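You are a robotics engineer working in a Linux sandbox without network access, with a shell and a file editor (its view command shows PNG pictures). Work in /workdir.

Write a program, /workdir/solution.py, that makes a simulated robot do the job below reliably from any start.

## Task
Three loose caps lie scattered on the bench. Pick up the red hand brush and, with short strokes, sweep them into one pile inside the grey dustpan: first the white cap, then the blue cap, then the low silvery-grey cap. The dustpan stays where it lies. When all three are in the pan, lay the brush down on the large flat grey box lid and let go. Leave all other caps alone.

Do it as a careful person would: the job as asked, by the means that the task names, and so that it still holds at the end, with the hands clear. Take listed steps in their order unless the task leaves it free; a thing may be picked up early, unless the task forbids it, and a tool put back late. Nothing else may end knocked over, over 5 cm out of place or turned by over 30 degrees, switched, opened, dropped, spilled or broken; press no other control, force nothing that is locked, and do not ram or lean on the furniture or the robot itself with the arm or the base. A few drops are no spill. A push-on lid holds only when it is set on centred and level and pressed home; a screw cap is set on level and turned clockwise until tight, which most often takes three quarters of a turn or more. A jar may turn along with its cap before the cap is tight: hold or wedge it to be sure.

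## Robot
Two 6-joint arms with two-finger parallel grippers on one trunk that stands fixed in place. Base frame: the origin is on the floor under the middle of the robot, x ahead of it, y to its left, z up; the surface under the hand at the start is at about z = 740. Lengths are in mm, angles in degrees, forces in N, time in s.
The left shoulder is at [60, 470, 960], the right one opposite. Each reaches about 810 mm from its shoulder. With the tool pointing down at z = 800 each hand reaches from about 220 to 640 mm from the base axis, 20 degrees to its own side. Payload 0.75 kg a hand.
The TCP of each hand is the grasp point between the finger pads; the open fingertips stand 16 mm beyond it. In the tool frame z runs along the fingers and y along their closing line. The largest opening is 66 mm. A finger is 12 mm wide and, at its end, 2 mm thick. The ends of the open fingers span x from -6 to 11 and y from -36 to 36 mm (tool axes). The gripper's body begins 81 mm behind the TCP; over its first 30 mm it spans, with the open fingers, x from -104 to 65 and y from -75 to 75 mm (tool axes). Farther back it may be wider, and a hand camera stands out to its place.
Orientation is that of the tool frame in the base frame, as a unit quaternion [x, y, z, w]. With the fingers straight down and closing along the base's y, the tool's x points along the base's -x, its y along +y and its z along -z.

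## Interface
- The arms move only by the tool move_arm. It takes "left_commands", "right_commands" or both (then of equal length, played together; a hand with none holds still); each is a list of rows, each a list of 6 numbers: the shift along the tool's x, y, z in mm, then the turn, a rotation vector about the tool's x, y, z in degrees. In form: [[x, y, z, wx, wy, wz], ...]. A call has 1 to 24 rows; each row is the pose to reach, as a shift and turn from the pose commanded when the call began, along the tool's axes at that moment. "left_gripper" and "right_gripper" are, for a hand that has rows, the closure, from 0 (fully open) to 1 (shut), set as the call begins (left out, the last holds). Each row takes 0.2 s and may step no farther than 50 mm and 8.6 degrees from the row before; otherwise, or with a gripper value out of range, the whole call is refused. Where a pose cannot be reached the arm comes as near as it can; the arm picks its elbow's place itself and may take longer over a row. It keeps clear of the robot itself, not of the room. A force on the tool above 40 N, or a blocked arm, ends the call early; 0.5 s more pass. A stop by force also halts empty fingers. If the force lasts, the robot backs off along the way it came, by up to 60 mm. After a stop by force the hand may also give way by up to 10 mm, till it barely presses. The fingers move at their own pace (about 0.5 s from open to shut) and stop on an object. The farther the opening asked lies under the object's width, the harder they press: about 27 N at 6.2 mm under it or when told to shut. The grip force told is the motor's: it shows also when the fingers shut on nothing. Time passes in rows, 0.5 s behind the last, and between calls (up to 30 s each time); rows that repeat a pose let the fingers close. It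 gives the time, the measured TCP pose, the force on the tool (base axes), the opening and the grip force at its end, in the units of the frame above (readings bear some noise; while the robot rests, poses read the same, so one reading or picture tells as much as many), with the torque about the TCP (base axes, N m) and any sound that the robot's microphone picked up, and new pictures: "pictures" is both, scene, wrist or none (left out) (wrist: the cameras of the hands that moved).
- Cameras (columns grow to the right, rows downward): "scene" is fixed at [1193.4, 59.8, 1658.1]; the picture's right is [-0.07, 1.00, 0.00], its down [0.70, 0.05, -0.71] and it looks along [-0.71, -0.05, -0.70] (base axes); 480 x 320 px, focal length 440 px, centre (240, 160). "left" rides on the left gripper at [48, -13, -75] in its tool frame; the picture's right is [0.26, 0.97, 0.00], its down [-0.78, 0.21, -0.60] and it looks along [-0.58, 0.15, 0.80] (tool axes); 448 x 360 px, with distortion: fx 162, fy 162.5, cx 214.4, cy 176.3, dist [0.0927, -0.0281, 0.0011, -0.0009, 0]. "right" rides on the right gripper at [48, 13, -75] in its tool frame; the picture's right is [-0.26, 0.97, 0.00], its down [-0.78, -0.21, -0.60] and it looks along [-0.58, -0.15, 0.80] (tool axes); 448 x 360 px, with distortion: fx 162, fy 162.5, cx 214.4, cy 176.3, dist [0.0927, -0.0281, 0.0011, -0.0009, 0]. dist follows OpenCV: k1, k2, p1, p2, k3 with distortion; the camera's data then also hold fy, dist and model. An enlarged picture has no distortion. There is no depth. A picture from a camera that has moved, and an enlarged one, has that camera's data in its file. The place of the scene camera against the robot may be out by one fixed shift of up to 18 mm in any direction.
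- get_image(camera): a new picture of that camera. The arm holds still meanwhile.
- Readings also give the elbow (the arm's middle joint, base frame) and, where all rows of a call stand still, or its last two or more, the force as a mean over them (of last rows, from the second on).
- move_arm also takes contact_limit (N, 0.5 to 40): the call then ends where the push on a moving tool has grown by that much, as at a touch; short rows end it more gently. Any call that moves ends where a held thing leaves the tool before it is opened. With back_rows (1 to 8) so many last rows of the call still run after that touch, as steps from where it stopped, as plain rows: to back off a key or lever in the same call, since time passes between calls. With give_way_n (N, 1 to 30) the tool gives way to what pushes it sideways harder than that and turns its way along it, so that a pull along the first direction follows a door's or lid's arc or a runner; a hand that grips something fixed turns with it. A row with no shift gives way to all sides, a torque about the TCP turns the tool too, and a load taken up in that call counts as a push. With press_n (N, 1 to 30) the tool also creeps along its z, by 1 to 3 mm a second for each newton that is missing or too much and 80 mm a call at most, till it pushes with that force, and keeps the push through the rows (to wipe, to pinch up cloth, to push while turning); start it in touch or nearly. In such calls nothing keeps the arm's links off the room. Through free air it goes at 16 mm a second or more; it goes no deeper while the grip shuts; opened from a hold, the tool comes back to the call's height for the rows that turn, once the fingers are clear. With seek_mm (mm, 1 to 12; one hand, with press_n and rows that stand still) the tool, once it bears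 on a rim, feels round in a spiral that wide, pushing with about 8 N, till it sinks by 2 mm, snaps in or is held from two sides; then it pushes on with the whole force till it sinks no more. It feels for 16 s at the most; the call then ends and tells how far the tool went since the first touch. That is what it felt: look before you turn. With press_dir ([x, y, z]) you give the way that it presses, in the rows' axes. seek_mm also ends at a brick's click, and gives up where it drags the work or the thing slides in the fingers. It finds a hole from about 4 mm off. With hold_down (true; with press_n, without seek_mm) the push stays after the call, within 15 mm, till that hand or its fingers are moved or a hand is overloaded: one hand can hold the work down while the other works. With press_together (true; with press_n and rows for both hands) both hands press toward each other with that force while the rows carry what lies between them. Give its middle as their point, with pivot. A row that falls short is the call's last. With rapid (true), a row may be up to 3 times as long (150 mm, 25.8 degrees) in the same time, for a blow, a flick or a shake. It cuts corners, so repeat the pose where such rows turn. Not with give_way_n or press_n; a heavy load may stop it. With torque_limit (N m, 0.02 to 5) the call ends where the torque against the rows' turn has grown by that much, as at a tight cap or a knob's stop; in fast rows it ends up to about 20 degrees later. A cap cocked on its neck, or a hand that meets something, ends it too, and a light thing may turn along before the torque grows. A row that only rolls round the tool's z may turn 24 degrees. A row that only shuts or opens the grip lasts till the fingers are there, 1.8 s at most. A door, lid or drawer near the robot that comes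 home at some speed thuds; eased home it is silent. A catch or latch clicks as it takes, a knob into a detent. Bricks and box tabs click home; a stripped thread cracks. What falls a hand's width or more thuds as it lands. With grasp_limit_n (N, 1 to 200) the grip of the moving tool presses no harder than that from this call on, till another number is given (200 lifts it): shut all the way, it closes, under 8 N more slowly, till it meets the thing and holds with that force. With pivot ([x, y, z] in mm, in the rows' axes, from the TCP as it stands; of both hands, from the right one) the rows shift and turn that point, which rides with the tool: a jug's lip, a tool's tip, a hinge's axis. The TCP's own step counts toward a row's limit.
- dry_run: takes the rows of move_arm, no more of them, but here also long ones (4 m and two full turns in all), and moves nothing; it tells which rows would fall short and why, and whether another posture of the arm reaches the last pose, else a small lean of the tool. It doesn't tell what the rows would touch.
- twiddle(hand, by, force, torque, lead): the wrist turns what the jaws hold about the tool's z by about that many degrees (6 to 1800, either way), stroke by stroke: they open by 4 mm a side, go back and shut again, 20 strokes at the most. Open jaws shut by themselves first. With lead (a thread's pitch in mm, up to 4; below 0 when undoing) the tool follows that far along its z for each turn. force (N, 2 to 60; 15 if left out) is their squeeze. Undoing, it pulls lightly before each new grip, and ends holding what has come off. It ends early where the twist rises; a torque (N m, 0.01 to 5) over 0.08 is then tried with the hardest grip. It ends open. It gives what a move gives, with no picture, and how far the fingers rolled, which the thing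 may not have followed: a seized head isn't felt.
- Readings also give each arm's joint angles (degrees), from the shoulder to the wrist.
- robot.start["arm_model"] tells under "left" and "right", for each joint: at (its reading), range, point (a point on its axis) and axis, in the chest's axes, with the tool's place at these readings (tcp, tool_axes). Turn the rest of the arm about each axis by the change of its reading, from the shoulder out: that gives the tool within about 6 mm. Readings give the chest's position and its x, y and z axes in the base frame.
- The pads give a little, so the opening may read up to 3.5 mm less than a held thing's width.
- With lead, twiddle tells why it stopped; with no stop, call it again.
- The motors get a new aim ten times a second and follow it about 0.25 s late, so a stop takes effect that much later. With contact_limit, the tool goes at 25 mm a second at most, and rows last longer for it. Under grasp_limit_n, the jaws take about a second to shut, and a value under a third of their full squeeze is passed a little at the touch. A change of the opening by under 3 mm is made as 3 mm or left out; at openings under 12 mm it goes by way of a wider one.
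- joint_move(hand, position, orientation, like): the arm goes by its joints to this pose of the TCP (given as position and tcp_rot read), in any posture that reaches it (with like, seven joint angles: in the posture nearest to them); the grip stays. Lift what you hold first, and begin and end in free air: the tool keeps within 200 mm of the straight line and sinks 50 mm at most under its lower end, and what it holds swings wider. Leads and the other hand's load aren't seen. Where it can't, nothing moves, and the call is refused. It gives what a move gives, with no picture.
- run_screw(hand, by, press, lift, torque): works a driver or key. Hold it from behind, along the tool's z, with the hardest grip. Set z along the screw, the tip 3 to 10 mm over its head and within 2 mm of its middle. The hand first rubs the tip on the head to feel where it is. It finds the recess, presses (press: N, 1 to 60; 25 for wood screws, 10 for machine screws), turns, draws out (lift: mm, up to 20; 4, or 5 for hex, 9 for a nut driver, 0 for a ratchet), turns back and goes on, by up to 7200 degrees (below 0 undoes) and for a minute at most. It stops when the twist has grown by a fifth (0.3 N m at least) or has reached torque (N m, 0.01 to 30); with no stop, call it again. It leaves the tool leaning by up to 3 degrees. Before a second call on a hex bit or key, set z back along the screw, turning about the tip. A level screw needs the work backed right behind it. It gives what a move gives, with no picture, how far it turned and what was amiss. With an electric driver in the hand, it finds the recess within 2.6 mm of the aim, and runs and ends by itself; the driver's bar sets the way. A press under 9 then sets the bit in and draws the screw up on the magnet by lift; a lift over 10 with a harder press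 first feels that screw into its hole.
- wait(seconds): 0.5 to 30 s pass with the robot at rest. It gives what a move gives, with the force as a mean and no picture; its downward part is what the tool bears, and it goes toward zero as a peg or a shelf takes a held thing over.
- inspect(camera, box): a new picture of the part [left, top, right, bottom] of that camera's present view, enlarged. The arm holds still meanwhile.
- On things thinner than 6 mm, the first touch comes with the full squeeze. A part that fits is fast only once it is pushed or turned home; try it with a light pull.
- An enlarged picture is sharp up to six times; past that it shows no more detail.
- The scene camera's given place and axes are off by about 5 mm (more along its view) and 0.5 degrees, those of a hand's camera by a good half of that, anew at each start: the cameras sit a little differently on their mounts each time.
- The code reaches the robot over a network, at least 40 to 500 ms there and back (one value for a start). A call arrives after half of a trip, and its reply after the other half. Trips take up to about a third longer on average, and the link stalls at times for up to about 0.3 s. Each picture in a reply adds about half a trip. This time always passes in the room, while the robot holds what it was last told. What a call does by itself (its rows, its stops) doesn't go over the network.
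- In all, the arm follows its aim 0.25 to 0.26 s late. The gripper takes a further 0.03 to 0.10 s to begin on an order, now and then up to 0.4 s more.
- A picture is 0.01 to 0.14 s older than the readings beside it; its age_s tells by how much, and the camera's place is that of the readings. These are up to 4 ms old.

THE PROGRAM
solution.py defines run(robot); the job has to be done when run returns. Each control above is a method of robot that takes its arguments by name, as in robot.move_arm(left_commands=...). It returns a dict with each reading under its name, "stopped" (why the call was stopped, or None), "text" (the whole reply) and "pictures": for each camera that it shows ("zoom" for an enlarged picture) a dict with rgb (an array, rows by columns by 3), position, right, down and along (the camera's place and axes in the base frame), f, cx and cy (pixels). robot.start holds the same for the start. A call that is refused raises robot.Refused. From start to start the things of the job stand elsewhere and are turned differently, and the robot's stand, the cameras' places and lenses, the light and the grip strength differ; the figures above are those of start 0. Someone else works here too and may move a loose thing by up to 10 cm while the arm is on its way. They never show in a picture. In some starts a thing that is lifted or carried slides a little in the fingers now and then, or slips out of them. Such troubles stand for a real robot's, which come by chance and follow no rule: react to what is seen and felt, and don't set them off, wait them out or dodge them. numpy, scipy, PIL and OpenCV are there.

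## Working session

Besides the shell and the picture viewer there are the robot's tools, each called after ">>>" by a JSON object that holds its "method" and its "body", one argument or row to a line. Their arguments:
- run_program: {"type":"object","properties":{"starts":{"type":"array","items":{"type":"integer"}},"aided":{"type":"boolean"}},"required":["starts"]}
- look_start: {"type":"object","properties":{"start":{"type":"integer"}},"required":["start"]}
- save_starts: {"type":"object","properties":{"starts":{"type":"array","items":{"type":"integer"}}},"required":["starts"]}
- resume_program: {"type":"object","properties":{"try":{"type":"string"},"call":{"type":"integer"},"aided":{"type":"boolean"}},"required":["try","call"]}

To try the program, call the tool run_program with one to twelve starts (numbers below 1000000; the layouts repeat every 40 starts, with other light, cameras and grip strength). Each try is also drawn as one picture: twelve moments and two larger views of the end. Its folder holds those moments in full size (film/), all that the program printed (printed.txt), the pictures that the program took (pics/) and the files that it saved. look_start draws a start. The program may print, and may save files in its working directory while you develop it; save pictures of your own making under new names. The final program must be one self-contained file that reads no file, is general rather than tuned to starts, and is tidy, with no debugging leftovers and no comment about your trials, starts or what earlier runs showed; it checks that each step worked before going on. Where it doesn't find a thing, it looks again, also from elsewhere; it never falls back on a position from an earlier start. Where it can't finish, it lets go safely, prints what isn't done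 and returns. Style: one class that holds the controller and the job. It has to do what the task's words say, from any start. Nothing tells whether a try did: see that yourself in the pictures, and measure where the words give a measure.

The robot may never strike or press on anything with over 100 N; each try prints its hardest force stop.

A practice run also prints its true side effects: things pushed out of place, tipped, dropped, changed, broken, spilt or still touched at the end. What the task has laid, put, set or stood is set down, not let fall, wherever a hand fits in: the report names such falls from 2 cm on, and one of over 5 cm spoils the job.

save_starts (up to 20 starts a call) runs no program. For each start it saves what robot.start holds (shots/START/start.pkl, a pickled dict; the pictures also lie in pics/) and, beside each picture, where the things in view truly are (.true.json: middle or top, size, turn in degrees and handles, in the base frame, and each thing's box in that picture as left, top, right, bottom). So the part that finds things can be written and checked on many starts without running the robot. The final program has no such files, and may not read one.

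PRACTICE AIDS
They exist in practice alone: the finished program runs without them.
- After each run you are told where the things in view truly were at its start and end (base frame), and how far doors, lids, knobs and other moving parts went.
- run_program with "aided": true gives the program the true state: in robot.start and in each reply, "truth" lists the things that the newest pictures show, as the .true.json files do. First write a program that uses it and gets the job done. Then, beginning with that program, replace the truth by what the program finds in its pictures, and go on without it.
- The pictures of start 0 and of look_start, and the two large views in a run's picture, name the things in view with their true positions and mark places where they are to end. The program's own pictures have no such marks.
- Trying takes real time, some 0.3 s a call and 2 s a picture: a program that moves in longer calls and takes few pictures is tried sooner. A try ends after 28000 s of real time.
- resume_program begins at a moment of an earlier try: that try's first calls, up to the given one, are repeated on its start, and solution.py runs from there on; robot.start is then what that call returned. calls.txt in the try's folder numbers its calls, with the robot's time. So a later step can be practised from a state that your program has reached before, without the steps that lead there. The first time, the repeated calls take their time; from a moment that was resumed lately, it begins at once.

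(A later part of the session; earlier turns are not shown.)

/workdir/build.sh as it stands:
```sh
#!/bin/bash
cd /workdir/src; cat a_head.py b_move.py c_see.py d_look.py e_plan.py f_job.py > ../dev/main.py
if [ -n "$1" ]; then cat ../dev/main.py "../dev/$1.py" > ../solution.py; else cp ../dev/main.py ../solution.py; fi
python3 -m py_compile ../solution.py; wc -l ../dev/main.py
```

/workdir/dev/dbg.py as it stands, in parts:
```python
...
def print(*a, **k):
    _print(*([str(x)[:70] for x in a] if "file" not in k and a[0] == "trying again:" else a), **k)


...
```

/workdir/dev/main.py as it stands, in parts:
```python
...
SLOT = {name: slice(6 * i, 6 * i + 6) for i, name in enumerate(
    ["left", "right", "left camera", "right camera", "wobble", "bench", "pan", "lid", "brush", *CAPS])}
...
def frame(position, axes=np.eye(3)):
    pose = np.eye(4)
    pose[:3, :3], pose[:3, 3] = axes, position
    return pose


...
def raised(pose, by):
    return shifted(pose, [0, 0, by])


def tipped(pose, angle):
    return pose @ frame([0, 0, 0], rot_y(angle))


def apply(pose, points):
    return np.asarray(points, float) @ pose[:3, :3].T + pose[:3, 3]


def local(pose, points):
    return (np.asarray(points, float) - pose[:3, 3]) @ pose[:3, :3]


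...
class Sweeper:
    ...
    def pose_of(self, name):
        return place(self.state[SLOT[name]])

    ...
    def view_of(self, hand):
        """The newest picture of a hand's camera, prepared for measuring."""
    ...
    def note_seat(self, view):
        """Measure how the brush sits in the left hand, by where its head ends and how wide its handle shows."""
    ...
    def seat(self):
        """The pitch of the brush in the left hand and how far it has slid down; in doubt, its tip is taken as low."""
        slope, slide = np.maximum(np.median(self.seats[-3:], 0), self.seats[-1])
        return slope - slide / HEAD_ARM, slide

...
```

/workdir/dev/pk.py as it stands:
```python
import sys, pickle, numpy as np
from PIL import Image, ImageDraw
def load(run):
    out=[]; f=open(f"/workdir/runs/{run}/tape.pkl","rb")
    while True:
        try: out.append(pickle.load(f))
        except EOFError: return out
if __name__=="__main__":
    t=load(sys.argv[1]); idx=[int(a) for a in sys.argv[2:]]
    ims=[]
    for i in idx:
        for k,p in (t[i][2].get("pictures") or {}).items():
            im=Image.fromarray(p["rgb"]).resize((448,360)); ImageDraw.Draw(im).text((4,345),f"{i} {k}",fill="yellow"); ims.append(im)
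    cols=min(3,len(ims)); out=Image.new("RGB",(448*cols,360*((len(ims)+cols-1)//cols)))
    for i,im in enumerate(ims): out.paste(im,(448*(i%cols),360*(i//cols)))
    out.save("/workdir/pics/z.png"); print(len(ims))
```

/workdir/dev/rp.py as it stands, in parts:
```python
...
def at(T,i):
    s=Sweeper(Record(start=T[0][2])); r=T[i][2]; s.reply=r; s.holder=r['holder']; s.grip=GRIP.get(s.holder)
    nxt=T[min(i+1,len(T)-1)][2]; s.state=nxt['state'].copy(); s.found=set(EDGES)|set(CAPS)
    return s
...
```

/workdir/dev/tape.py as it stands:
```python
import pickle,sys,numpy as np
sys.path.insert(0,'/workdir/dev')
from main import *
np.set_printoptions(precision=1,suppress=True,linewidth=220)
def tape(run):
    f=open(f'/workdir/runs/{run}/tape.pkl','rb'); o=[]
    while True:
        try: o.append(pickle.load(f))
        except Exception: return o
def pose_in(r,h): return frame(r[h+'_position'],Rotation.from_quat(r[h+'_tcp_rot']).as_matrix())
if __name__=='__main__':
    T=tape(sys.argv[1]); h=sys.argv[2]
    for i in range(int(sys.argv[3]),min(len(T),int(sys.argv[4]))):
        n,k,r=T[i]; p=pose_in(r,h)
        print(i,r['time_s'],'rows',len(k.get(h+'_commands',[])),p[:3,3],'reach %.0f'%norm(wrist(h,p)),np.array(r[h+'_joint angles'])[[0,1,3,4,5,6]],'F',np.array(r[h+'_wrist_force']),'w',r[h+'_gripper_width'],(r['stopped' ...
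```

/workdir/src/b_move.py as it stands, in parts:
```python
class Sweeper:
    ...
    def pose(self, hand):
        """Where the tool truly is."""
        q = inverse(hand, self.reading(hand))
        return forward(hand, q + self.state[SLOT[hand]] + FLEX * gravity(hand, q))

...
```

```bash
cd /workdir && ./build.sh dbg; grep -v "track_caps\|sweep_stroke $\|look left\|look right" runs/084_start804/log.txt | sed 's/ door [0-9]* age [0-9inf]*//' | cut -c1-125 | awk '/find_cap/{split($0,a,"pan\\["); p=substr(a[2],1,13); if(p!=lp){print} lp=p; next} /next_stroke/{next} /settle|check_brush|take/{next} {print}' | head -120
```

```text
1813 ../dev/main.py
[7 22s] search_brush True brush[ 377 -186]/99/r0/z-0
[7 22s] survey 
   brush[ 377 -186]/99/r0/z-0
   pan[666 439]/-119
   lid[ 563 -297]/86
   bench[207 502]/-1
   white[525 -45]
   blue[400   8]
   grey[270 102]
   offs [ 2.   0.  -0.1 -3.2 -2.2 -0.9  0.   0.1 -0.  -0.9  1.3 -0.5]
[25 76s] put brush[ 340 -140]/-90/r0/z0
[34 100s] find_cap white[525 -45] pan[666 440]/-119 seat 0/2 w 21.6
[36 108s] find_cap grey[269 102] pan[665 440]/-119 seat 2/6 w 21.6
[38 114s] find_pan pan[665 438]/-119
[39 117s] find_cap white[527 -46] pan[666 438]/-119 seat 2/6 w 21.6
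[42 130s] find_cap white[632   0] pan[666 437]/-119 seat 3/6 w 21.6 OFF along -5 side 1
[57 163s] put brush[560   0]/-30/r0/z0
[67 193s] find_cap white[763 130] pan[667 438]/-119 seat 0/0 w 21.6 OFF along -2 side -7
[75 225s] find_cap white[820 276] pan[666 438]/-119 seat 11/18 w 21.6 OFF along 2 side -6
[86 246s] put brush[520  20]/0/r0/z0
[98 284s] find_cap white[829 349] pan[666 439]/-119 seat 5/8 w 21.6 OFF along -3 side -4
[109 307s] put brush[540   0]/-15/r0/z0
[117 329s] find_cap white[828 350] pan[666 440]/-119 seat -0/0 w 21.6 OFF along -0 side -1
[130 358s] put brush[540   0]/-15/r0/z0
[138 380s] find_cap white[826 342] pan[667 440]/-119 seat 5/8 w 21.6 OFF along -8 side 1
[152 417s] put brush[520  20]/0/r0/z0
[171 458s] put brush[360 260]/90/r0/z0
[182 488s] find_cap white[824 384] pan[668 441]/-119 seat 3/6 w 21.6 OFF along -1 side -2
[194 514s] put brush[520  20]/0/r0/z0
[202 535s] find_cap white[821 384] pan[667 441]/-119 seat 0/2 w 21.6 OFF along 1 side 3
[205 547s] find_cap white[793 469] pan[667 440]/-119 seat 4/6 w 21.6 OFF along -6 side -8
[208 559s] find_cap white[766 437] pan[667 439]/-119 seat 4/8 w 21.6 OFF along -8 side 3
[226 599s] put brush[360 380]/-90/r0/z0
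[236 627s] find_cap white[637 348] pan[666 440]/-119 seat 4/8 w 21.6 OFF along -7 side -0
[254 659s] put brush[360 380]/-90/r0/z0
[262 676s] find_cap white[641 347] pan[670 440]/-119 seat 3/6 w 21.6 OFF along -3 side 3
[265 687s] find_cap white[596 316] pan[670 439]/-119 seat 4/6 w 21.6 OFF along -1 side -3
[266 692s] find_cap blue[401   8] pan[668 437]/-119 seat 5/10 w 21.6
[281 722s] put brush[340 320]/-90/r0/z0
[289 742s] find_cap blue[400   8] pan[667 437]/-119 seat 4/8 w 21.6
[290 746s] find_pan pan[665 436]/-119
[299 762s] put brush[360 380]/-90/r0/z0
[300 765s] find_cap blue[400   8] pan[665 435]/-119 seat -15/24 w 65.9
[303 772s] search_brush True brush[370 370]/-92/r90/z15
[303 772s] find_brush brush[370 370]/-92/r90/z15
[318 820s] search_brush True brush[285 107]/-88/r-90/z19
[318 820s] find_brush brush[285 107]/-88/r-90/z19
[331 851s] search_brush True brush[363 101]/-88/r180/z69
[331 851s] find_brush brush[363 101]/-88/r180/z69
[348 906s] search_brush True brush[314 -46]/-104/r0/z-0
[348 906s] find_brush brush[314 -46]/-104/r0/z-0
[357 932s] find_cap blue[414   8] pan[545 422]/-105 seat 4/8 w 21.6
[372 970s] put brush[340   0]/-90/r0/z0
[391 1012s] put brush[360 -20]/-90/r0/z0
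[402 1041s] find_pan pan[550 422]/-105
[403 1044s] find_cap blue[575  26] pan[550 421]/-105 seat 5/8 w 21.6
[418 1082s] put brush[360   0]/-90/r0/z0
[443 1143s] put brush[400   0]/-15/r0/z0
[451 1164s] find_cap blue[695 134] pan[550 422]/-105 seat 2/6 w 21.6 OFF along 1 side -7
[457 1187s] find_cap blue[749 369] pan[549 421]/-105 seat 5/8 w 21.6 OFF along 8 side -1
[460 1198s] find_cap blue[686 459] pan[551 420]/-105 seat 6/12 w 21.6 OFF along -5 side -6
[472 1220s] put brush[440 -20]/15/r0/z0
[493 1271s] put brush[360   0]/-90/r0/z0
[502 1295s] find_cap blue[603 464] pan[550 422]/-104 seat 5/8 w 21.7 OFF along -6 side -4
[505 1304s] find_cap blue[597 455] pan[550 421]/-104 seat 5/8 w 21.6 OFF along -2 side 1
[518 1332s] put brush[400   0]/-15/r0/z0
[526 1353s] find_cap blue[574 427] pan[551 422]/-105 seat -4/-2 w 21.6 OFF along 3 side -2
[529 1364s] find_cap blue[556 333] pan[553 421]/-104 seat 8/14 w 21.6 OFF along -15 side 6
[539 1384s] put brush[440 -20]/15/r0/z0
[550 1418s] find_cap blue[547 318] pan[554 422]/-104 seat 3/2 w 21.6 OFF along -2 side 3
[551 1424s] find_cap grey[269  99] pan[553 421]/-105 seat 2/4 w 21.6
[570 1482s] put brush[380  20]/0/r0/z0
[578 1500s] find_cap grey[429 -71] pan[551 422]/-105 seat 3/6 w 21.6 OFF along -7 side -5
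[599 1558s] put brush[380  20]/-30/r0/z0
[609 1585s] find_cap grey[670  78] pan[551 424]/-104 seat 2/6 w 21.6 OFF along 1 side 1
[625 1626s] put brush[400   0]/-15/r0/z0
[635 1656s] find_cap grey[767 394] pan[551 423]/-104 seat 3/8 w 21.6 OFF along -1 side -5
[647 1681s] put brush[440 -20]/15/r0/z0
[656 1705s] find_cap grey[769 394] pan[551 424]/-105 seat -0/0 w 21.6 OFF along -1 side -1
[659 1716s] find_cap grey[697 469] pan[551 425]/-104 seat -1/2 w 21.6 OFF along -1 side -4
[662 1730s] find_cap grey[625 463] pan[551 423]/-104 seat -1/2 w 21.6 OFF along -7 side -4
[665 1740s] find_cap grey[602 465] pan[550 423]/-104 seat -1/2 w 21.6 OFF along -6 side -13
[668 1750s] find_cap grey[600 463] pan[551 422]/-104 seat 3/6 w 21.6 OFF along -9 side -1
[672 1759s] find_cap grey[541 450] pan[551 423]/-104 seat 6/10 w 21.6 OFF along 4 side -39
[683 1781s] put brush[400   0]/-15/r0/z0
[704 1830s] put brush[400   0]/-15/r0/z0
[712 1852s] find_cap grey[537 441] pan[553 423]/-105 seat -5/-2 w 21.6 OFF along -1 side -1
[726 1880s] put brush[400   0]/-15/r0/z0
[734 1903s] find_cap grey[538 440] pan[554 423]/-105 seat -5/-2 w 21.6 OFF along -0 side 1
[739 1917s] find_cap grey[472 380] pan[554 421]/-105 seat 0/2 w 21.6 OFF along -34 side -37
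[753 1951s] put brush[400   0]/-15/r0/z0
[772 1992s] put brush[400 -40]/0/r0/z0
[775 2003s] find_lid lid[ 562 -295]/87
[790 2039s] put brush[ 562 -295]/102/r0/z18
[792 2047s] search_brush True brush[ 561 -294]/101/r0/z17
[792 2047s] find_brush brush[ 561 -294]/101/r0/z17
[793 2052s] find_lid lid[ 561 -296]/87
```

```bash
cd /workdir && awk -F'[][ ]' '$2>=286 && $2<=360' runs/084_start804/log.txt | cut -c1-150; cd dev; python3 tape.py 084_start804 left 289 320 | cut -c1-150; python3 - <<'E'
from tape import *
T=tape('084_start804')
for i in range(289,358):
    r=T[i][2]
    if r.get('pictures'): print(i,r['state'][SLOT['pan']][:2].round(),list(r['pictures']),end='; ')
E
```

```text
[288 739s] settle 3/8
[288 739s] take left w 21.6 seat 3/8
[289 742s] look left {'pan': None, 'bench': None, 'lid': None}
[289 742s] track_caps ['blue']
[289 742s] find_cap blue[400   8] pan[667 437]/-119 door 950 age inf seat 4/8 w 21.6
[290 746s] look left {'pan': True, 'bench': None, 'lid': None}
[290 746s] find_pan pan[665 436]/-119
[299 762s] put brush[360 380]/-90/r0/z0
[300 765s] look left {'pan': None, 'bench': True, 'lid': True}
[300 765s] track_caps ['blue']
[300 765s] find_cap blue[400   8] pan[665 435]/-119 door 949 age 1 seat -15/24 w 65.9
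[301 768s] look left {'pan': True, 'bench': True, 'lid': None}
[301 768s] check_brush left False brush[360 380]/-90/r0/z0
[301 768s] take raised the brush isn't where it was
[302 770s] look left {'pan': True, 'bench': True, 'lid': None}
[303 772s] look left {'pan': True, 'bench': True, 'lid': None}
[303 772s] search_brush True brush[370 370]/-92/r90/z15
[303 772s] find_brush brush[370 370]/-92/r90/z15
[304 780s] look left {'pan': None, 'bench': True, 'lid': None}
[304 780s] check_brush left True brush[370 369]/-92/r90/z14
[317 817s] look left {'pan': True, 'bench': None, 'lid': None}
[318 820s] look left {'pan': True, 'bench': True, 'lid': True}
[318 820s] search_brush True brush[285 107]/-88/r-90/z19
[318 820s] find_brush brush[285 107]/-88/r-90/z19
[320 825s] look left {'pan': True, 'bench': True, 'lid': None}
[320 825s] check_brush left True brush[285 106]/-88/r-90/z19
[330 848s] look left {'pan': None, 'bench': True, 'lid': None}
[331 851s] look left {'pan': None, 'bench': True, 'lid': None}
[331 851s] search_brush True brush[363 101]/-88/r180/z69
[331 851s] find_brush brush[363 101]/-88/r180/z69
[333 860s] look left {'pan': None, 'bench': True, 'lid': None}
[333 860s] check_brush left True brush[362 100]/-88/r180/z70
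[347 902s] look right {'pan': None, 'bench': None, 'lid': True}
[348 906s] look right {'pan': True, 'bench': None, 'lid': True}
[348 906s] search_brush True brush[314 -46]/-104/r0/z-0
[348 906s] find_brush brush[314 -46]/-104/r0/z-0
[350 917s] look left {'pan': True, 'bench': None, 'lid': True}
[350 917s] check_brush left True brush[316 -45]/-105/r0/z-0
[356 930s] settle 0/2
[356 930s] take left w 21.6 seat 0/2
[357 932s] look left {'pan': None, 'bench': None, 'lid': None}
[357 932s] track_caps ['blue']
[357 932s] find_cap blue[414   8] pan[545 422]/-105 door 949 age 1 seat 4/8 w 21.6
[357 932s] next_stroke blue at [434.3 -21.9] dir 15 turn 120 L 60.0 hold [  1. 116.  14.   0.]  price 31.2
[359 942s] sweep_stroke 
[360 945s] look left {'pan': None, 'bench': None, 'lid': None}
[360 945s] track_caps ['blue']
[360 945s] find_cap blue[472  20] pan[545 422]/-105 door 949 age 2 seat 4/8 w 21.6 OFF along -1 side -3
[360 945s] next_stroke blue at [407.5  31.1] dir 0 turn 105 L 120.0 hold [  0. 128.  18.   0.]  price 29.4
289 741.8 rows 7 [461.3 202.  910.3] reach 386 [ 24.2  13.8 112.1  52.1  30.4 -72.1] F [-13.2   6.8   0.7] w 21.6 
290 745.6 rows 13 [500.1 650.1 948.9] reach 433 [-28.1  12.  100.1  19.2  46.9 -34.7] F [ -3.7  -1.8 -10.5] w 21.6 
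291 749.7 rows 14 [362.9 420.8 937. ] reach 337 [ -13.    -0.9  123.8   38.3   70.  -116.6] F [15.6  3.1 -4. ] w 21.6 
292 751.6 rows 5 [360.5 419.3 874.3] reach 314 [ -12.7    7.   128.8   41.8   60.1 -124.8] F [4.1 3.7 7. ] w 21.6 
293 753.0 rows 3 [359.4 419.5 872.8] reach 313 [ -12.7    7.   129.1   41.8   59.8 -124.9] F [3.7 2.6 5.4] w 22.2 
294 754.5 rows 3 [359.7 421.2 834.4] reach 306 [ -13.    13.2  130.5   45.1   54.1 -131. ] F [3.9 1.6 5.6] w 22.0 
295 755.9 rows 2 [359.9 420.9 837.2] reach 306 [ -12.9   12.7  130.6   45.1   54.3 -130.2] F [  1.7   0.1 -11.9] w 21.8 
296 757.0 rows 1 [359.9 421.1 837.9] reach 306 [ -12.9   12.5  130.5   44.8   54.3 -129.8] F [-5.6 -2.6 -0.2] w 21.8 
297 758.8 rows 3 [360.6 421.5 838.1] reach 306 [ -13.    12.6  130.5   45.1   54.3 -130.3] F [-2.7 -0.6  1.9] w 26.9 
298 760.5 rows 3 [360.8 421.6 838.2] reach 306 [ -13.    12.6  130.5   45.1   54.4 -130.3] F [-5.6 -1.4  1.7] w 65.9 
299 762.1 rows 4 [360.2 423.1 867.6] reach 311 [ -13.3    7.6  129.5   42.2   58.6 -125.7] F [ -0.8  -1.3 -12.2] w 65.9 
300 765.1 rows 10 [410.6 156.3 975.5] reach 464 [ 26.6  17.6  91.2  41.5  69.  -90.1] F [-15.3   7.4  -3.4] w 65.9 
301 768.2 rows 9 [ 356.   446.9 1055.6] reach 422 [   2.3  -10.8  102.8    3.2   89.5 -115.2] F [14.9 -0.9  5.6] w 65.9 
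302 769.9 rows 2 [ 351.6  450.3 1054.8] reach 420 [   1.8  -11.3  103.5    3.    89.9 -115.7] F [13.5 -0.8  3.5] w 65.9 
303 772.4 rows 6 [421.7 569.7 984.1] reach 503 [ -27.    24.6   79.    23.6  108.7 -144. ] F [-17.   -8.5  -3.5] w 65.9 
304 779.9 rows 6 [408.8 473.2 977.6] reach 492 [  -9.5   23.1   82.7   16.9  110.7 -156.5] F [19.8  4.3 -2.2] w 65.9 
305 783.2 rows 11 [302.  450.4 860.7] reach 269 [  2.2  -5.5 138.4   3.7  49.4 -88.5] F [14.1  0.3 -3.2] w 43.9 
306 785.7 rows 8 [297.8 457.5 761.1] reach 246 [  1.8  13.8 143.3   3.3  25.2 -88. ] F [ 2.9 -1.1  8. ] w 43.9 
307 788.5 rows 3 [297.3 457.6 760.6] reach 246 [  1.8  13.9 143.4   3.3  25.  -88. ] F [ 4.4 -0.7  6.1] w 22.2 
308 792.4 rows 15 [ 425.9  446.2 1068.6] reach 485 [  2.2   2.9  84.9   2.8  94.4 -87.1] F [-15.3   1.8 -11.5] w 21.8 
309 793.8 rows 3 [ 427.  446. 1068.] reach 487 [  2.3   3.5  84.3   2.8  95.  -87.1] F [-15.9   0.8 -11.6] w 21.6 
310 799.6 rows 24 [ 314.5  104.5 1053.9] reach 462 [38.2  7.3 91.8 42.6 73.8 99.6] F [ 2.5 -0.2  5. ] w 21.6 
311 801.1 rows 3 [ 342.    59.  1041.4] reach 452 [ 42.8   8.3  94.7  43.6  52.8 116.2] F [1.2 1.3 3.4] w 21.6 
312 806.4 rows 22 [340.5 206.1 774.6] reach 343 [ 33.6  24.  122.4  42.1  28.9  91.7] F [-10.4   9.2  10.8] w 21.8 
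313 807.4 rows 1 [341.3 206.9 774. ] reach 343 [ 33.5  24.1 122.3  41.9  28.8  91.6] F [ 4.4 -4.4 -4.3] w 21.6 
314 809.4 rows 3 [341.  207.2 773.9] reach 343 [ 33.5  24.1 122.4  41.9  28.8  91.6] F [ 5.5 -4.6 -3.7] w 26.7 
315 811.1 rows 3 [341.1 207.4 774.1] reach 343 [ 33.5  24.1 122.4  41.8  28.9  91.6] F [ 2.4 -1.7 -2.8] w 43.6 
316 813.1 rows 6 [340.5 207.4 864. ] reach 353 [ 33.4  10.6 119.9  29.2  42.  106.6] F [ -1.3  -0.6 -10.4] w 43.6 
317 817.1 rows 15 [308.3 116.8 972.9] reach 458 [ 61.1  11.6  93.1 -14.3  69.9  69.4] F [-7.4 14.9 -2.2] w 43.6 
318 819.6 rows 6 [ 211.4  235.8 1045.7] reach 334 [ 78.1 -26.2 124.2 -31.9  70.9  75.1] F [  3.9 -12.7   3.8] w 43.6 
319 823.4 rows 3 [ 211.2  236.7 1045.5] reach 333 [ 78.3 -26.4 124.5 -32.3  70.9  75.2] F [  4.7 -12.8   3.9] w 65.7 
289 [667. 437.] ['left']; 290 [667. 437.] ['left']; 294 [665. 436.] ['left']; 296 [665. 436.] ['left']; 300 [665. 436.] ['left']; 301 [665. 435.] ['left']; 302 [541. 412.] ['left']; 303 [542. 412.] ['left']; 304 [540. 412.] ['left']; 313 [540. 413.] ['left']; 317 [540. 413.] ['left']; 318 [540. 412.] ['left']; 320 [538. 414.] ['left']; 325 [537. 414.] ['left']; 330 [537. 414.] ['left']; 331 [538. 414.] ['left']; 333 [538. 414.] ['left']; 342 [538. 414.] ['left']; 347 [538. 414.] ['right']; 348 [538. 414.] ['right']; 350 [541. 420.] ['left']; 356 [545. 422.] ['left']; 357 [545. 422.] ['left']; 
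```

```bash
cd /workdir/dev && python3 pk.py 084_start804 289 290 294 296 300 301; cat ../src/d_look.py | sed -n 1,130p
```

```text
6

    def see_cap(self, name, ring):
        """Update a cap from a ring that was taken for it."""
        view, height = ring.view, CAPS[name] + 1
        rim = ring.rims[CAPS[name]]
        value = np.array([*rim[:2], BENCH, 0, 0, 0])
        if not self.known(name) or norm(rim[:2] - self.spot_of(name)[:2]) > 9:
            self.guess(name, value)
        start = self.state.copy()
        start[SLOT[name]] = value
        pixel = ring.pixels[CAPS[name]]
        state, cov, _, _ = self.solve(view, name, np.array([(0, 0, height)] * 2), pixel, np.eye(2), 1.2, start)
        self.accept(name, state, cov)

    def track_caps(self, view, middle, lost):
        """Update the caps that a view shows round a place, and give their names; a lost cap may be anywhere."""
        rings = self.rings(view, middle[:2] - 170, middle[:2] + 170)

        def merit(name, ring):
            if ring is None:
                return 0.0
            if (ring.blue > 0.35) != (name == "blue"):
                return -np.inf
            spread = 8 + min(12, np.sqrt(self.cov[SLOT[name], SLOT[name]][0, 0]))
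            looks = {"white": 8 * min(0, ring.light - 0.05), "grey": -4 * max(0, ring.light - 0.1), "blue": 2}[name]
            strayed = np.log1p((norm((ring.spot - self.spot_of(name))[:2]) / spread) ** 2)
            if self.stroke and self.stroke.name == name:  # the brush may have left it behind
                track = np.linspace(self.stroke.start, self.spot_of(name), 9)
                strayed = min(strayed, 0.8 + np.log1p((norm((ring.spot - track)[:, :2]).min() / spread) ** 2))
            return 16 * (ring.score - 0.36) + looks - (min(strayed, 2.2) if name == lost else strayed)

        best = max(permutations(rings + [None] * len(CAPS), len(CAPS)), key=lambda pick: sum(map(merit, CAPS, pick)))
        seen = [(name, ring) for name, ring in zip(CAPS, best) if ring]
        for name, ring in seen:
            self.see_cap(name, ring)
        return [name for name, _ in seen]

    def search_caps(self, views):
        """Find the caps anywhere in these views and tell them apart by their colour."""
        groups = []
        rings = [ring for view in views for ring in self.rings(view, np.array([150, -350]), np.array([820, 560]))]
        for ring in sorted(rings, key=lambda ring: -ring.score):
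            near = [group for group in groups if norm((group[0].spot - ring.spot)[:2]) < 32]
            if near:
                near[0].append(ring)
            elif ring.score > 0.52:
                groups.append([ring])
        groups.sort(key=lambda group: -sum(ring.score - 0.4 for ring in group))
        blue = [group for group in groups if group[0].blue > 0.35]
        pale = [group for group in groups if group[0].blue <= 0.35][:2]
        pale.sort(key=lambda group: -min(ring.light for ring in group))
        if not blue or len(pale) < 2:
            return False
        white, grey = (min(ring.light for ring in group) for group in pale)
        if white < grey + 0.08:
            return False
        for name, group in zip(CAPS, (pale[0], blue[0], pale[1])):
            for ring in reversed(group):
                self.see_cap(name, ring)
        return True

    # ---------------------------------------------------------------- looking

    def survey(self):
        """Find everything, from more and more places till all is found."""
        views = []
        for stations in SURVEY:
            for station in stations:
                targets = {hand: tool(at, heading * DEG, tilt * DEG)
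                           for hand, (at, heading, tilt) in zip(SIDE, (station[:3], station[3:]))}
                self.move({hand: self.flight(hand, target) for hand, target in targets.items()}, pictures=True)
                views += [self.view_of(hand) for hand in SIDE]
            left, right = views[0::2], views[1::2]
            if not self.known("pan"):
                self.search(left[-len(stations):], "pan", (520, 300), (300, 320), ALL_ROUND)
            if not self.known("bench"):
                self.search(left, "bench", (210, 500), (80, 220), np.arange(-3, 4) * 2 * DEG)
            if not self.known("lid"):
                self.search(right, "lid", (560, -300), (220, 300), np.arange(0, 180, 3) * DEG)
                for view, name in product(views, ("lid", "bench")):
                    if self.known(name) and (view.hand == "left") == (name == "lid"):
                        self.track(view, name)
            if not self.known("brush"):
                self.search_brush(right, (360, -280), (240, 340))
            if self.known("bench") and not self.known("white"):
                self.search_caps(views)
            missing = [name for name in (*EDGES, *CAPS) if not self.known(name)]
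            if not missing:
                return
        raise RuntimeError("not found: " + ", ".join(missing))

    def viewpoint(self, hand, wanted, welcome, tried):
        """A pose from which the hand's camera sees the wanted points, and if it can the welcome ones."""
        holding, lens, land = self.holder == hand, self.lens[hand], self.terrain(CAPS)
        if holding:
            tilts, heights, aims = (40, 26), (0, 60), ((-0.62, -0.66), (-0.85, -0.58), (-0.5, -0.5), (-0.9, -0.8))
        else:
            tilts, heights, aims = (0, 18, 36), (110, 190), ((0.1, -0.55), (0.5, -0.5), (-0.2, -0.7), (0.05, -0.3))
        points, middle = np.vstack([wanted, welcome]), wanted.mean(0)
        now, options = inverse(hand, self.pose(hand)), []
        for heading, tilt, height in product(np.arange(0, 360, 15) * DEG, tilts, heights):
            upright = tool(shoulder(hand) * [1, 1, 0] + [250, 0, 0], heading, tilt * DEG)
            upright = raised(upright, self.aloft(hand, upright)[2, 3] + height)
            for x, y in aims:
                camera = upright @ lens.mount
                ray = camera[:3, :3] @ [x * SIDE[hand], y, 1]
                pose = shifted(upright, middle - camera[:3, 3] - ray * (middle[2] - camera[2, 3]) / ray[2])
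                if not reachable(hand, pose, self.held(hand)) or self.door_gap(pose, self.held(hand)) < 28:
                    continue
                camera = pose @ lens.mount
                eye = camera[:3, 3]
                seen = sample(lens.free[holding], project(lens, camera, points)[None])[0] > 0
                sight = points + (eye - points) * (np.linspace(3, 50, 30)[:, None, None] / (eye[2] - points[:, 2:]))
                seen &= (land.height[cells_at(sight)] < sight[..., 2] - BENCH).all(0)
                score = 10 * seen[:len(wanted)].mean() + 2.5 * seen[len(wanted):].sum() / max(len(welcome), 1)
                score -= 0.8 * abs(inverse(hand, pose) - now).max() + norm(eye - middle) / 250
                score -= 0.15 * max(0, 35 - np.arctan2(eye[2] - middle[2], norm((eye - middle)[:2])) / DEG)
                options.append((score - sum(4 * np.exp(-(norm(eye - other) / 110) ** 2) for other in tried), pose))
        return max(options, key=lambda option: option[0])[1] if options else None

    def look(self, hand, wanted, welcome=np.zeros((0, 3)), tried=None):
        """Take a picture of some points, and update the pan, the lid and the bench from it."""
        if self.holder == "left" and self.seat()[1] > MOST_SLIDE:
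            self.put_aside()
        pose = self.viewpoint(hand, wanted, welcome, tried or [])
        if pose is None:
            return None
        self.fly(hand, pose, pictures=True)
        view = self.view_of(hand)
        if tried is not None:
```

View /workdir/pics/z.png

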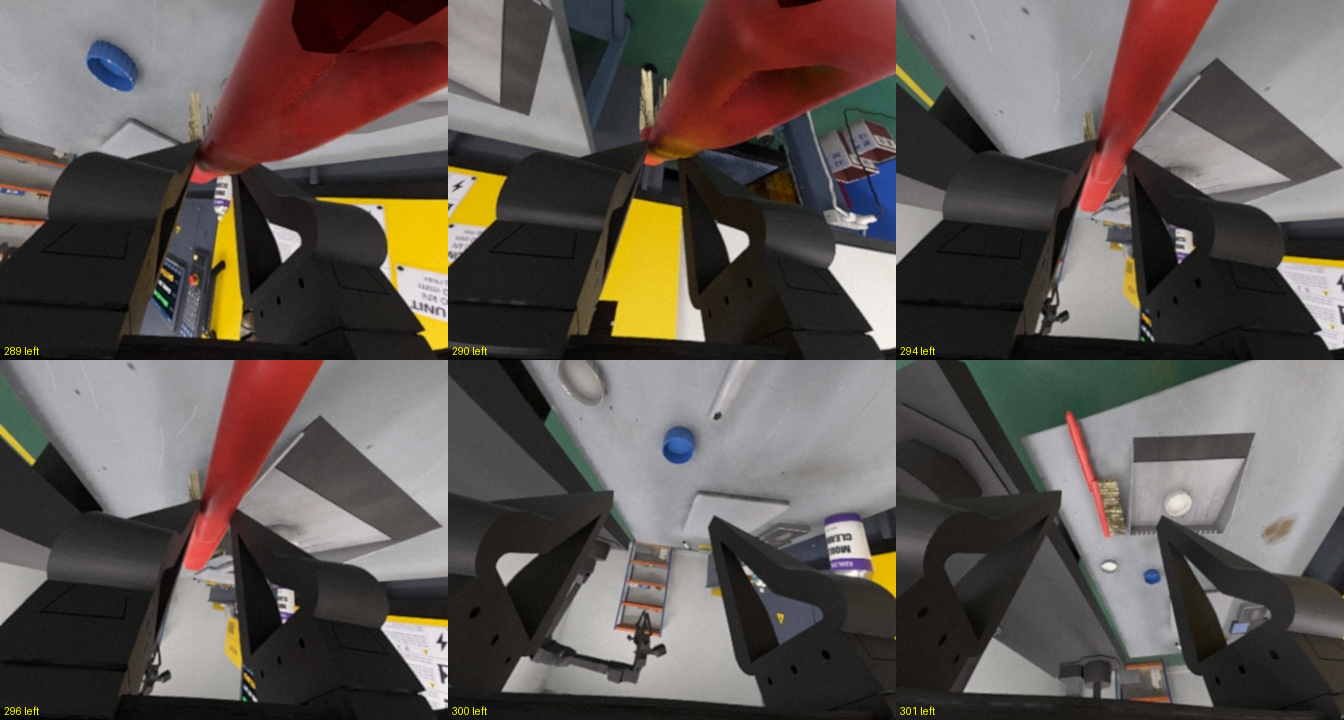

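```bash
cd /workdir/dev && grep -n "def note_seat" -A48 ../src/c_see.py; grep -n "def seat" -A8 ../src/*.py; sed -n 130,253p ../src/d_look.py; cat rp.py | head -40
```

```text
../src/d_look.py:187:    def seat(self):
../src/d_look.py-188-        """The pitch of the brush in the left hand and how far it has slid down; in doubt, its tip is taken as low."""
../src/d_look.py-189-        slope, slide = np.maximum(np.median(self.seats[-3:], 0), self.seats[-1])
../src/d_look.py-190-        return slope - slide / HEAD_ARM, slide
../src/d_look.py-191-
../src/d_look.py-192-    def lip_points(self):
../src/d_look.py-193-        return apply(self.pose_of("pan"), list(product((0, PAN_LIP), np.linspace(-118, 118, 7), [8])))
../src/d_look.py-194-
../src/d_look.py-195-    def find_pan(self, hand):
        if tried is not None:
            tried.append((pose @ view.lens.mount)[:3, 3])
        self.loosen(hand, WOBBLE_SPREAD / 2)
        self.loosen("pan", [1.5, 1.5, 0, 0.3 * DEG, 0, 0])
        bare = self.without_caps(view)
        view.seen = {name: self.track(bare, name) for name in ("pan", "bench", "lid")}
        self.pan_age = {True: 0, None: self.pan_age + 1, False: np.inf}[view.seen["pan"]]
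        self.note_seat(view)
        self.note_door(view)
        return view

    def note_door(self, view):
        """Measure how far ahead the machine stands, if the view looks down on the lower edge of its yellow door."""
        camera = self.camera(view, self.state)
        edge = grid((DOOR_X - 40, camera[1, 3] - 400), (DOOR_X + 160, camera[1, 3] + 400), 4, DOOR_Z)
        above, below = (sample(view.colour, project(view.lens, camera, edge + [0, 0, z])) for z in (4, -4))
        fitting = (above[..., 1] - above[..., 2] > 0.5) & (below[..., 0] - below[..., 1] < 0.2)
        votes = (fitting * np.maximum(0, np.exp(above[..., 1]) - np.exp(below[..., 1]))).sum(1)
        if votes.max() > 4000 and camera[2, 3] - DOOR_Z > (DOOR_X - camera[0, 3]) / 3:
            self.doors.append(edge[votes > 0.8 * votes.max(), 0, 0].mean())

    def without_caps(self, view):
        """The view, with the places where the map has caps left out."""
        camera, free = self.camera(view, self.state), view.free.copy()
        for name, height in CAPS.items():
            outline = [(CAP_RADIUS + 5) * way(a) + [0, 0, z] for a in ALL_ROUND[::6] for z in (0, height + 5)]
            pixels = project(view.lens, camera, self.spot_of(name) + outline)
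            if local(camera, self.spot_of(name))[2] > 60:
                cv2.fillConvexPoly(free, cv2.convexHull(pixels.astype(np.int32)), 0)
        return Record(**{**vars(view), "free": free})

    def note_seat(self, view):
        """Measure how the brush sits in the left hand, by where its head ends and how wide its handle shows."""
        if not self.holder == view.hand == "left":
            return
        lens, camera, middle = view.lens, GRIP["left"] @ view.lens.mount, np.array([GRIP_ALONG, 0, HANDLE_HEIGHT])
        slopes = np.arange(24, -40, -0.25) * DEG
        ends = middle + [[rot_y(slope) @ [HEAD_ARM, side, -0.5] for slope in slopes] for side in range(-12, 13, 4)]
        self.casts.append(np.median((view.colour - view.grey[..., None])[(view.free > 0) & (view.red < 0.1)], 0))
        colour = sample(view.colour, project(lens, camera, ends)) - np.median(self.casts, 0)
        red, green, blue = np.moveaxis(colour, -1, 0)
        pink = np.median(red - green - 0.11 * np.maximum(0, green - blue), 0)
        slope = slopes[np.clip(pink - 0.12, -0.1, 0.03).cumsum().argmax()]
        pixels = grid((170, 1), (440, 170), 3, 0)[..., :2].reshape(-1, 2)
        rays = cv2.undistortPoints(((pixels - lens.centre) / lens.focal)[:, None], np.eye(3), np.array(lens.dist))[:, 0]
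        rays = np.column_stack([rays, np.ones(len(rays))]) @ camera[:3, :3].T
        votes = np.where(sample(view.red, pixels[None])[0] > 0.25, 1, -0.6)

        def agreement(seat):
            axis, offset = rot_y(slope - seat[0] / HEAD_ARM)[:, 0], middle + [0, seat[1], -seat[0]] - camera[:3, 3]
            across = np.cross(axis, rays)
            ahead = np.cross(across, axis) @ offset > 0
            return (ahead & (abs(across @ offset) < HANDLE_RADIUS * norm(across))) @ votes

        slide, _ = max(product(range(-12, 27), (-3, -1.5, 0, 1.5, 3)), key=agreement)
        self.seats.append((slope, slide + 3.5))  # the handle's corners make it look that much nearer

    def seat(self):
        """The pitch of the brush in the left hand and how far it has slid down; in doubt, its tip is taken as low."""
        slope, slide = np.maximum(np.median(self.seats[-3:], 0), self.seats[-1])
        return slope - slide / HEAD_ARM, slide

    def lip_points(self):
        return apply(self.pose_of("pan"), list(product((0, PAN_LIP), np.linspace(-118, 118, 7), [8])))

    def find_pan(self, hand):
        views, tried = [], []
        for _ in range(4):
            view = self.look(hand, self.lip_points(), tried=tried)
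            if view is None:
                break
            views.append(view)
            if view.seen["pan"]:
                return
        if not views or not self.search(views, "pan", self.spot_of("pan")[:2], (160, 160), ALL_ROUND):
            raise RuntimeError("the dustpan isn't to be seen")
        self.pan_age = 0

    def find_cap(self, name):
        """Look at a cap: where it should be, where it was, then round that place, then all over the bench."""
        last, tried = self.spot_of(name), []
        spots = [last] * 2 + [self.stroke.start if self.stroke else last] * 2
        spots += [last + 100 * way(a * DEG) for a in range(0, 360, 72)]
        spots += sorted(grid((270, -150), (760, 560), 160, BENCH).reshape(-1, 3), key=lambda spot: norm(spot - last))
        ring = np.array([r * way(a * DEG) + [0, 0, z] for r, z in ((29, 10), (48, 26)) for a in range(0, 360, 45)])
        for count in range(len(spots)):
            spot = spots[count]
            near = norm(spot - self.spot_of("pan")) < 260
            view = self.look("left", spot + ring, self.lip_points()[:None if near else 0], tried)
            if view is not None and name in self.track_caps(view, spot, name if count else None):
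                if not count or norm(self.spot_of(name) - spot) < 40:
                    return
                spots.insert(count + 1, self.spot_of(name))
        raise RuntimeError(f"the {name} cap isn't to be seen")

    def brush_points(self):
        return apply(self.pose_of("brush"), list(product(np.linspace(-160, 160, 9), (-30, 30), [HANDLE_HEIGHT])))

    def over_lid(self, points):
        return (abs(local(self.pose_of("lid"), points)[..., :2]) < LID_HALF).all(-1)

    def find_brush(self):
        """Look at the brush from two places or more, with the nearer hand, and find out how it lies."""
        last, views, tried = self.spot_of("brush"), [], []
        points, z = self.brush_points(), BENCH + LID_HEIGHT * self.over_lid(apply(self.pose_of("brush"), BRUSH_MIDDLE))
        for shift in [np.zeros(3)] * 3 + [170 * way(a * DEG) for a in range(0, 360, 60)]:
            view = self.look("left" if (last + shift)[1] > -30 else "right", points + shift, tried=tried)
            views += [view] if view is not None else []
            if len(views) > 1 and self.search_brush(views[-3:], (last + shift)[:2], (170, 170), z):
                return
        self.found.discard("brush")
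        self.survey()

    def check_brush(self, hand):
        """Whether the hand sees the brush, its butt too, from close by where the map has it; the map is refined."""
        before, tried = self.spot_of("brush"), []
        self.loosen("brush", [4, 4, 1, 1 * DEG, 0, 0])
        for _ in range(3):
            view = self.look(hand, self.brush_points(), tried=tried)
            if view is None or not self.track(view, "brush") or norm(self.spot_of("brush") - before) > 25:
                return False
            if (self.snap(view, "brush", self.state, 2)[0][:, 0] < -128).sum() > 2:
                break
        return True
import sys; sys.path.insert(0,'/workdir/dev')
from tape import *
def at(T,i):
    s=Sweeper(Record(start=T[0][2])); r=T[i][2]; s.reply=r; s.holder=r['holder']; s.grip=GRIP.get(s.holder)
    nxt=T[min(i+1,len(T)-1)][2]; s.state=nxt['state'].copy(); s.found=set(EDGES)|set(CAPS)
    return s
if __name__=='__main__':
    T=tape(sys.argv[1])
    for i in map(int,sys.argv[2:]):
        if not T[i][2].get('pictures'): print(i,'none'); continue
        s=at(T,i); v=s.view_of('left'); s.note_seat(v)
        print(i,'seat',np.array(s.seats[-1])/[DEG,1] if s.seats else None,[(r.spot.round(),round(float(r.score),2),round(float(r.light),2)) for r in s.rings(v,np.array([450,100]),np.array([790,440]))])
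```

```bash
cd /workdir/dev && python3 - <<'E'
from rp import *
T=tape('084_start804')
for i in (288,289,290,294,296):
    s=at(T,i); s.holder='left'; s.grip=GRIP['left']; v=s.view_of('left'); s.note_seat(v); print(i,np.array(s.seats[-1])/[DEG,1], np.array(s.seat())/[DEG,1])
s=at(T,290); v=s.view_of('left'); s.note_seat(v)
start=s.pose('left'); sent=pose_in(T[290][2],'left')
for pitch,slide in (s.seat(),):
  for row in T[291][1]['left_commands']:
    p=start@frame(row[:3],Rotation.from_rotvec(np.array(row[3:])*DEG).as_matrix())
    g=raised(tipped(GRIP['left'],-pitch),slide)
    tip=apply(p@np.linalg.inv(g),(136,0,0)); print(p[:3,3].round(),tip.round(),local(s.pose_of('pan'),tip).round())
E
```

```text
288 [5.2 7.5] [2.9 7.5]
289 [6.8 8.5] [4.1 8.5]
290 [16.2 18.5] [10.5 18.5]
294 [-7.5 23.5] [-14.8  23.5]
296 [-6.8 23.5] [-14.1  23.5]
[503. 643. 945.] [631. 640. 799.] [-162. -129.   59.]
[500. 622. 943.] [628. 603. 798.] [-128. -113.   58.]
[495. 601. 941.] [621. 566. 796.] [ -92. -101.   57.]
[489. 580. 938.] [610. 529. 795.] [-55. -93.  56.]
[480. 560. 936.] [596. 493. 794.] [-17. -88.  54.]
[471. 540. 934.] [579. 459. 793.] [ 22. -86.  54.]
[459. 521. 932.] [558. 426. 792.] [ 61. -89.  53.]
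[447. 503. 929.] [533. 395. 792.] [100. -95.  52.]
[432. 486. 927.] [506. 367. 791.] [ 137. -105.   52.]
[417. 470. 926.] [476. 342. 791.] [ 174. -119.   52.]
[400. 456. 924.] [444. 320. 791.] [ 209. -137.   52.]
[382. 444. 922.] [408. 302. 790.] [ 242. -159.   51.]
[362. 433. 920.] [372. 288. 790.] [ 272. -184.   50.]
[343. 424. 918.] [335. 277. 790.] [ 299. -211.   51.]
```

```bash
cd /workdir && grep -v "track_caps \[\]\|sweep_stroke $\|look left\|look right" runs/084_start717/log.txt | sed 's/ door [0-9]* age [0-9inf]*//' | cut -c1-140 | tail -75 | grep -v "track_caps" | head -70
```

```text
[150 439s] settle 1/2
[150 439s] take left w 21.5 seat 1/2
[150 439s] next_stroke blue at [368.1 176.6] dir 29 turn 165 L 105.0 hold [  1. 116.  14.   0.]  price 48.8
[153 451s] find_cap blue[601 -24] pan[647 305]/-136 seat 5/8 w 21.5 OFF along 3 side 2
[153 451s] next_stroke blue at [263.5 202.2] dir 29 turn 165 L 115.0 hold [ 1. 25.  3. 14.]  price 46.3
[157 470s] find_cap blue[696  36] pan[647 305]/-136 seat 16/26 w 21.5 OFF along -2 side 6
   STOPPED 158 stopped in row 11 (left hand): the held thing left
[158 474s] put raised the brush left the hand
[162 490s] search_brush True brush[414 -20]/-27/r90/z20
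[162 490s] find_brush brush[414 -20]/-27/r90/z20
[165 504s] check_brush left True brush[413 -17]/-28/r90/z19
[171 520s] search_brush True brush[413 -17]/-28/r90/z18
[171 520s] find_brush brush[413 -17]/-28/r90/z18
[173 528s] check_brush left True brush[414 -18]/-28/r90/z18
   STOPPED 177 stopped in row 10 (left hand): the held thing left
[181 555s] search_brush False brush[356 -37]/73/r0/z0
[182 559s] search_brush True brush[373 -38]/-31/r90/z18
[182 559s] find_brush brush[373 -38]/-31/r90/z18
[185 582s] check_brush left True brush[376 -31]/-30/r90/z17
[200 626s] search_brush True brush[343  68]/-90/r0/z-0
[200 626s] find_brush brush[343  68]/-90/r0/z-0
[202 632s] check_brush left True brush[344  68]/-90/r0/z-1
[208 644s] settle 4/6
[208 644s] take left w 21.8 seat 4/6
[209 647s] find_cap blue[697  41] pan[652 305]/-136 seat 4/6 w 21.8
[209 647s] next_stroke blue at [151.8 221.1] dir 52 turn -172 L 115.0 hold [ 1. 60.  6.  0.]  price 41.7
[214 668s] find_cap blue[772 131] pan[650 306]/-136 seat 5/8 w 21.5 OFF along 2 side -3
[214 668s] next_stroke blue at [ 35.5 210.2] dir 74 turn -150 L 65.0 hold [  1.  60.   3. -28.]  price 32.4
[225 695s] put brush[460 -60]/-15/r0/z0
[226 699s] check_brush left True brush[461 -71]/-23/r0/z-0
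[232 712s] settle 2/4
[232 712s] take left w 21.8 seat 2/4
[233 717s] find_cap blue[789 193] pan[650 307]/-136 seat 3/4 w 21.8 OFF along -0 side -0
[233 717s] next_stroke blue at [-19.8 179.3] dir 97 turn -128 L 120.0 hold [  1. 128.  18.   0.]  price 24.1
[236 728s] find_cap blue[772 309] pan[649 307]/-135 seat 4/6 w 21.8 OFF along -2 side 3
[236 728s] next_stroke blue at [-89.8  84.7] dir 112 turn -112 L 60.0 hold [  1. 120.  25. -28.]  price 9.0
[239 739s] find_cap blue[751 361] pan[648 307]/-136 seat 5/8 w 21.8 OFF along -4 side 0
[239 739s] next_stroke blue at [-111.5   33.1] dir -136 turn 0 L 70.0 hold [ -1.  92.   3. -14.]  price 6.7
[252 769s] put brush[440 -80]/-30/r0/z0
[253 773s] check_brush left True brush[438 -80]/-30/r0/z-0
[259 785s] settle 3/4
[259 785s] take left w 21.5 seat 3/4
[260 790s] find_cap blue[701 313] pan[649 307]/-135 seat 3/4 w 21.5 OFF along -1 side -0
[260 790s] next_stroke blue at [-41.   32.3] dir -135 turn 0 L 80.0 hold [-1. 92.  3.  0.] MOUNT gap 12 price 5.1
[264 801s] find_cap blue[690 306] pan[649 307]/-135 seat 7/12 w 21.8 OFF along -15 side -3
[275 822s] put brush[440 -80]/-30/r0/z0
[276 826s] check_brush left True brush[440 -83]/-31/r0/z0
[282 838s] settle 3/4
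[282 838s] take left w 21.8 seat 3/4
[282 838s] next_stroke blue at [-28.   28.6] dir -135 turn 0 L 30.0 hold [-1. 60.  3.  0.] MOUNT gap -1 price 5.7
[286 850s] find_cap blue[678 291] pan[648 307]/-135 seat 6/10 w 21.8 OFF along 3 side 4
[286 850s] next_stroke blue at [-10.7  32.5] dir -135 turn 0 L 120.0 hold [-1. 92.  3. 14.]  price 2.6
[299 879s] put brush[440 -80]/-30/r0/z0
[300 882s] check_brush left True brush[438 -84]/-31/r0/z-0
[306 895s] settle 3/4
[306 895s] take left w 21.8 seat 3/4
[307 899s] find_cap blue[597 204] pan[649 305]/-136 seat 4/6 w 21.8 OFF along -1 side 5
[307 899s] next_stroke blue at [107.6  35.5] stays
[319 926s] put brush[400 -80]/-15/r0/z0
[351 1057s] find_cap raised the grey cap isn't to be seen
```

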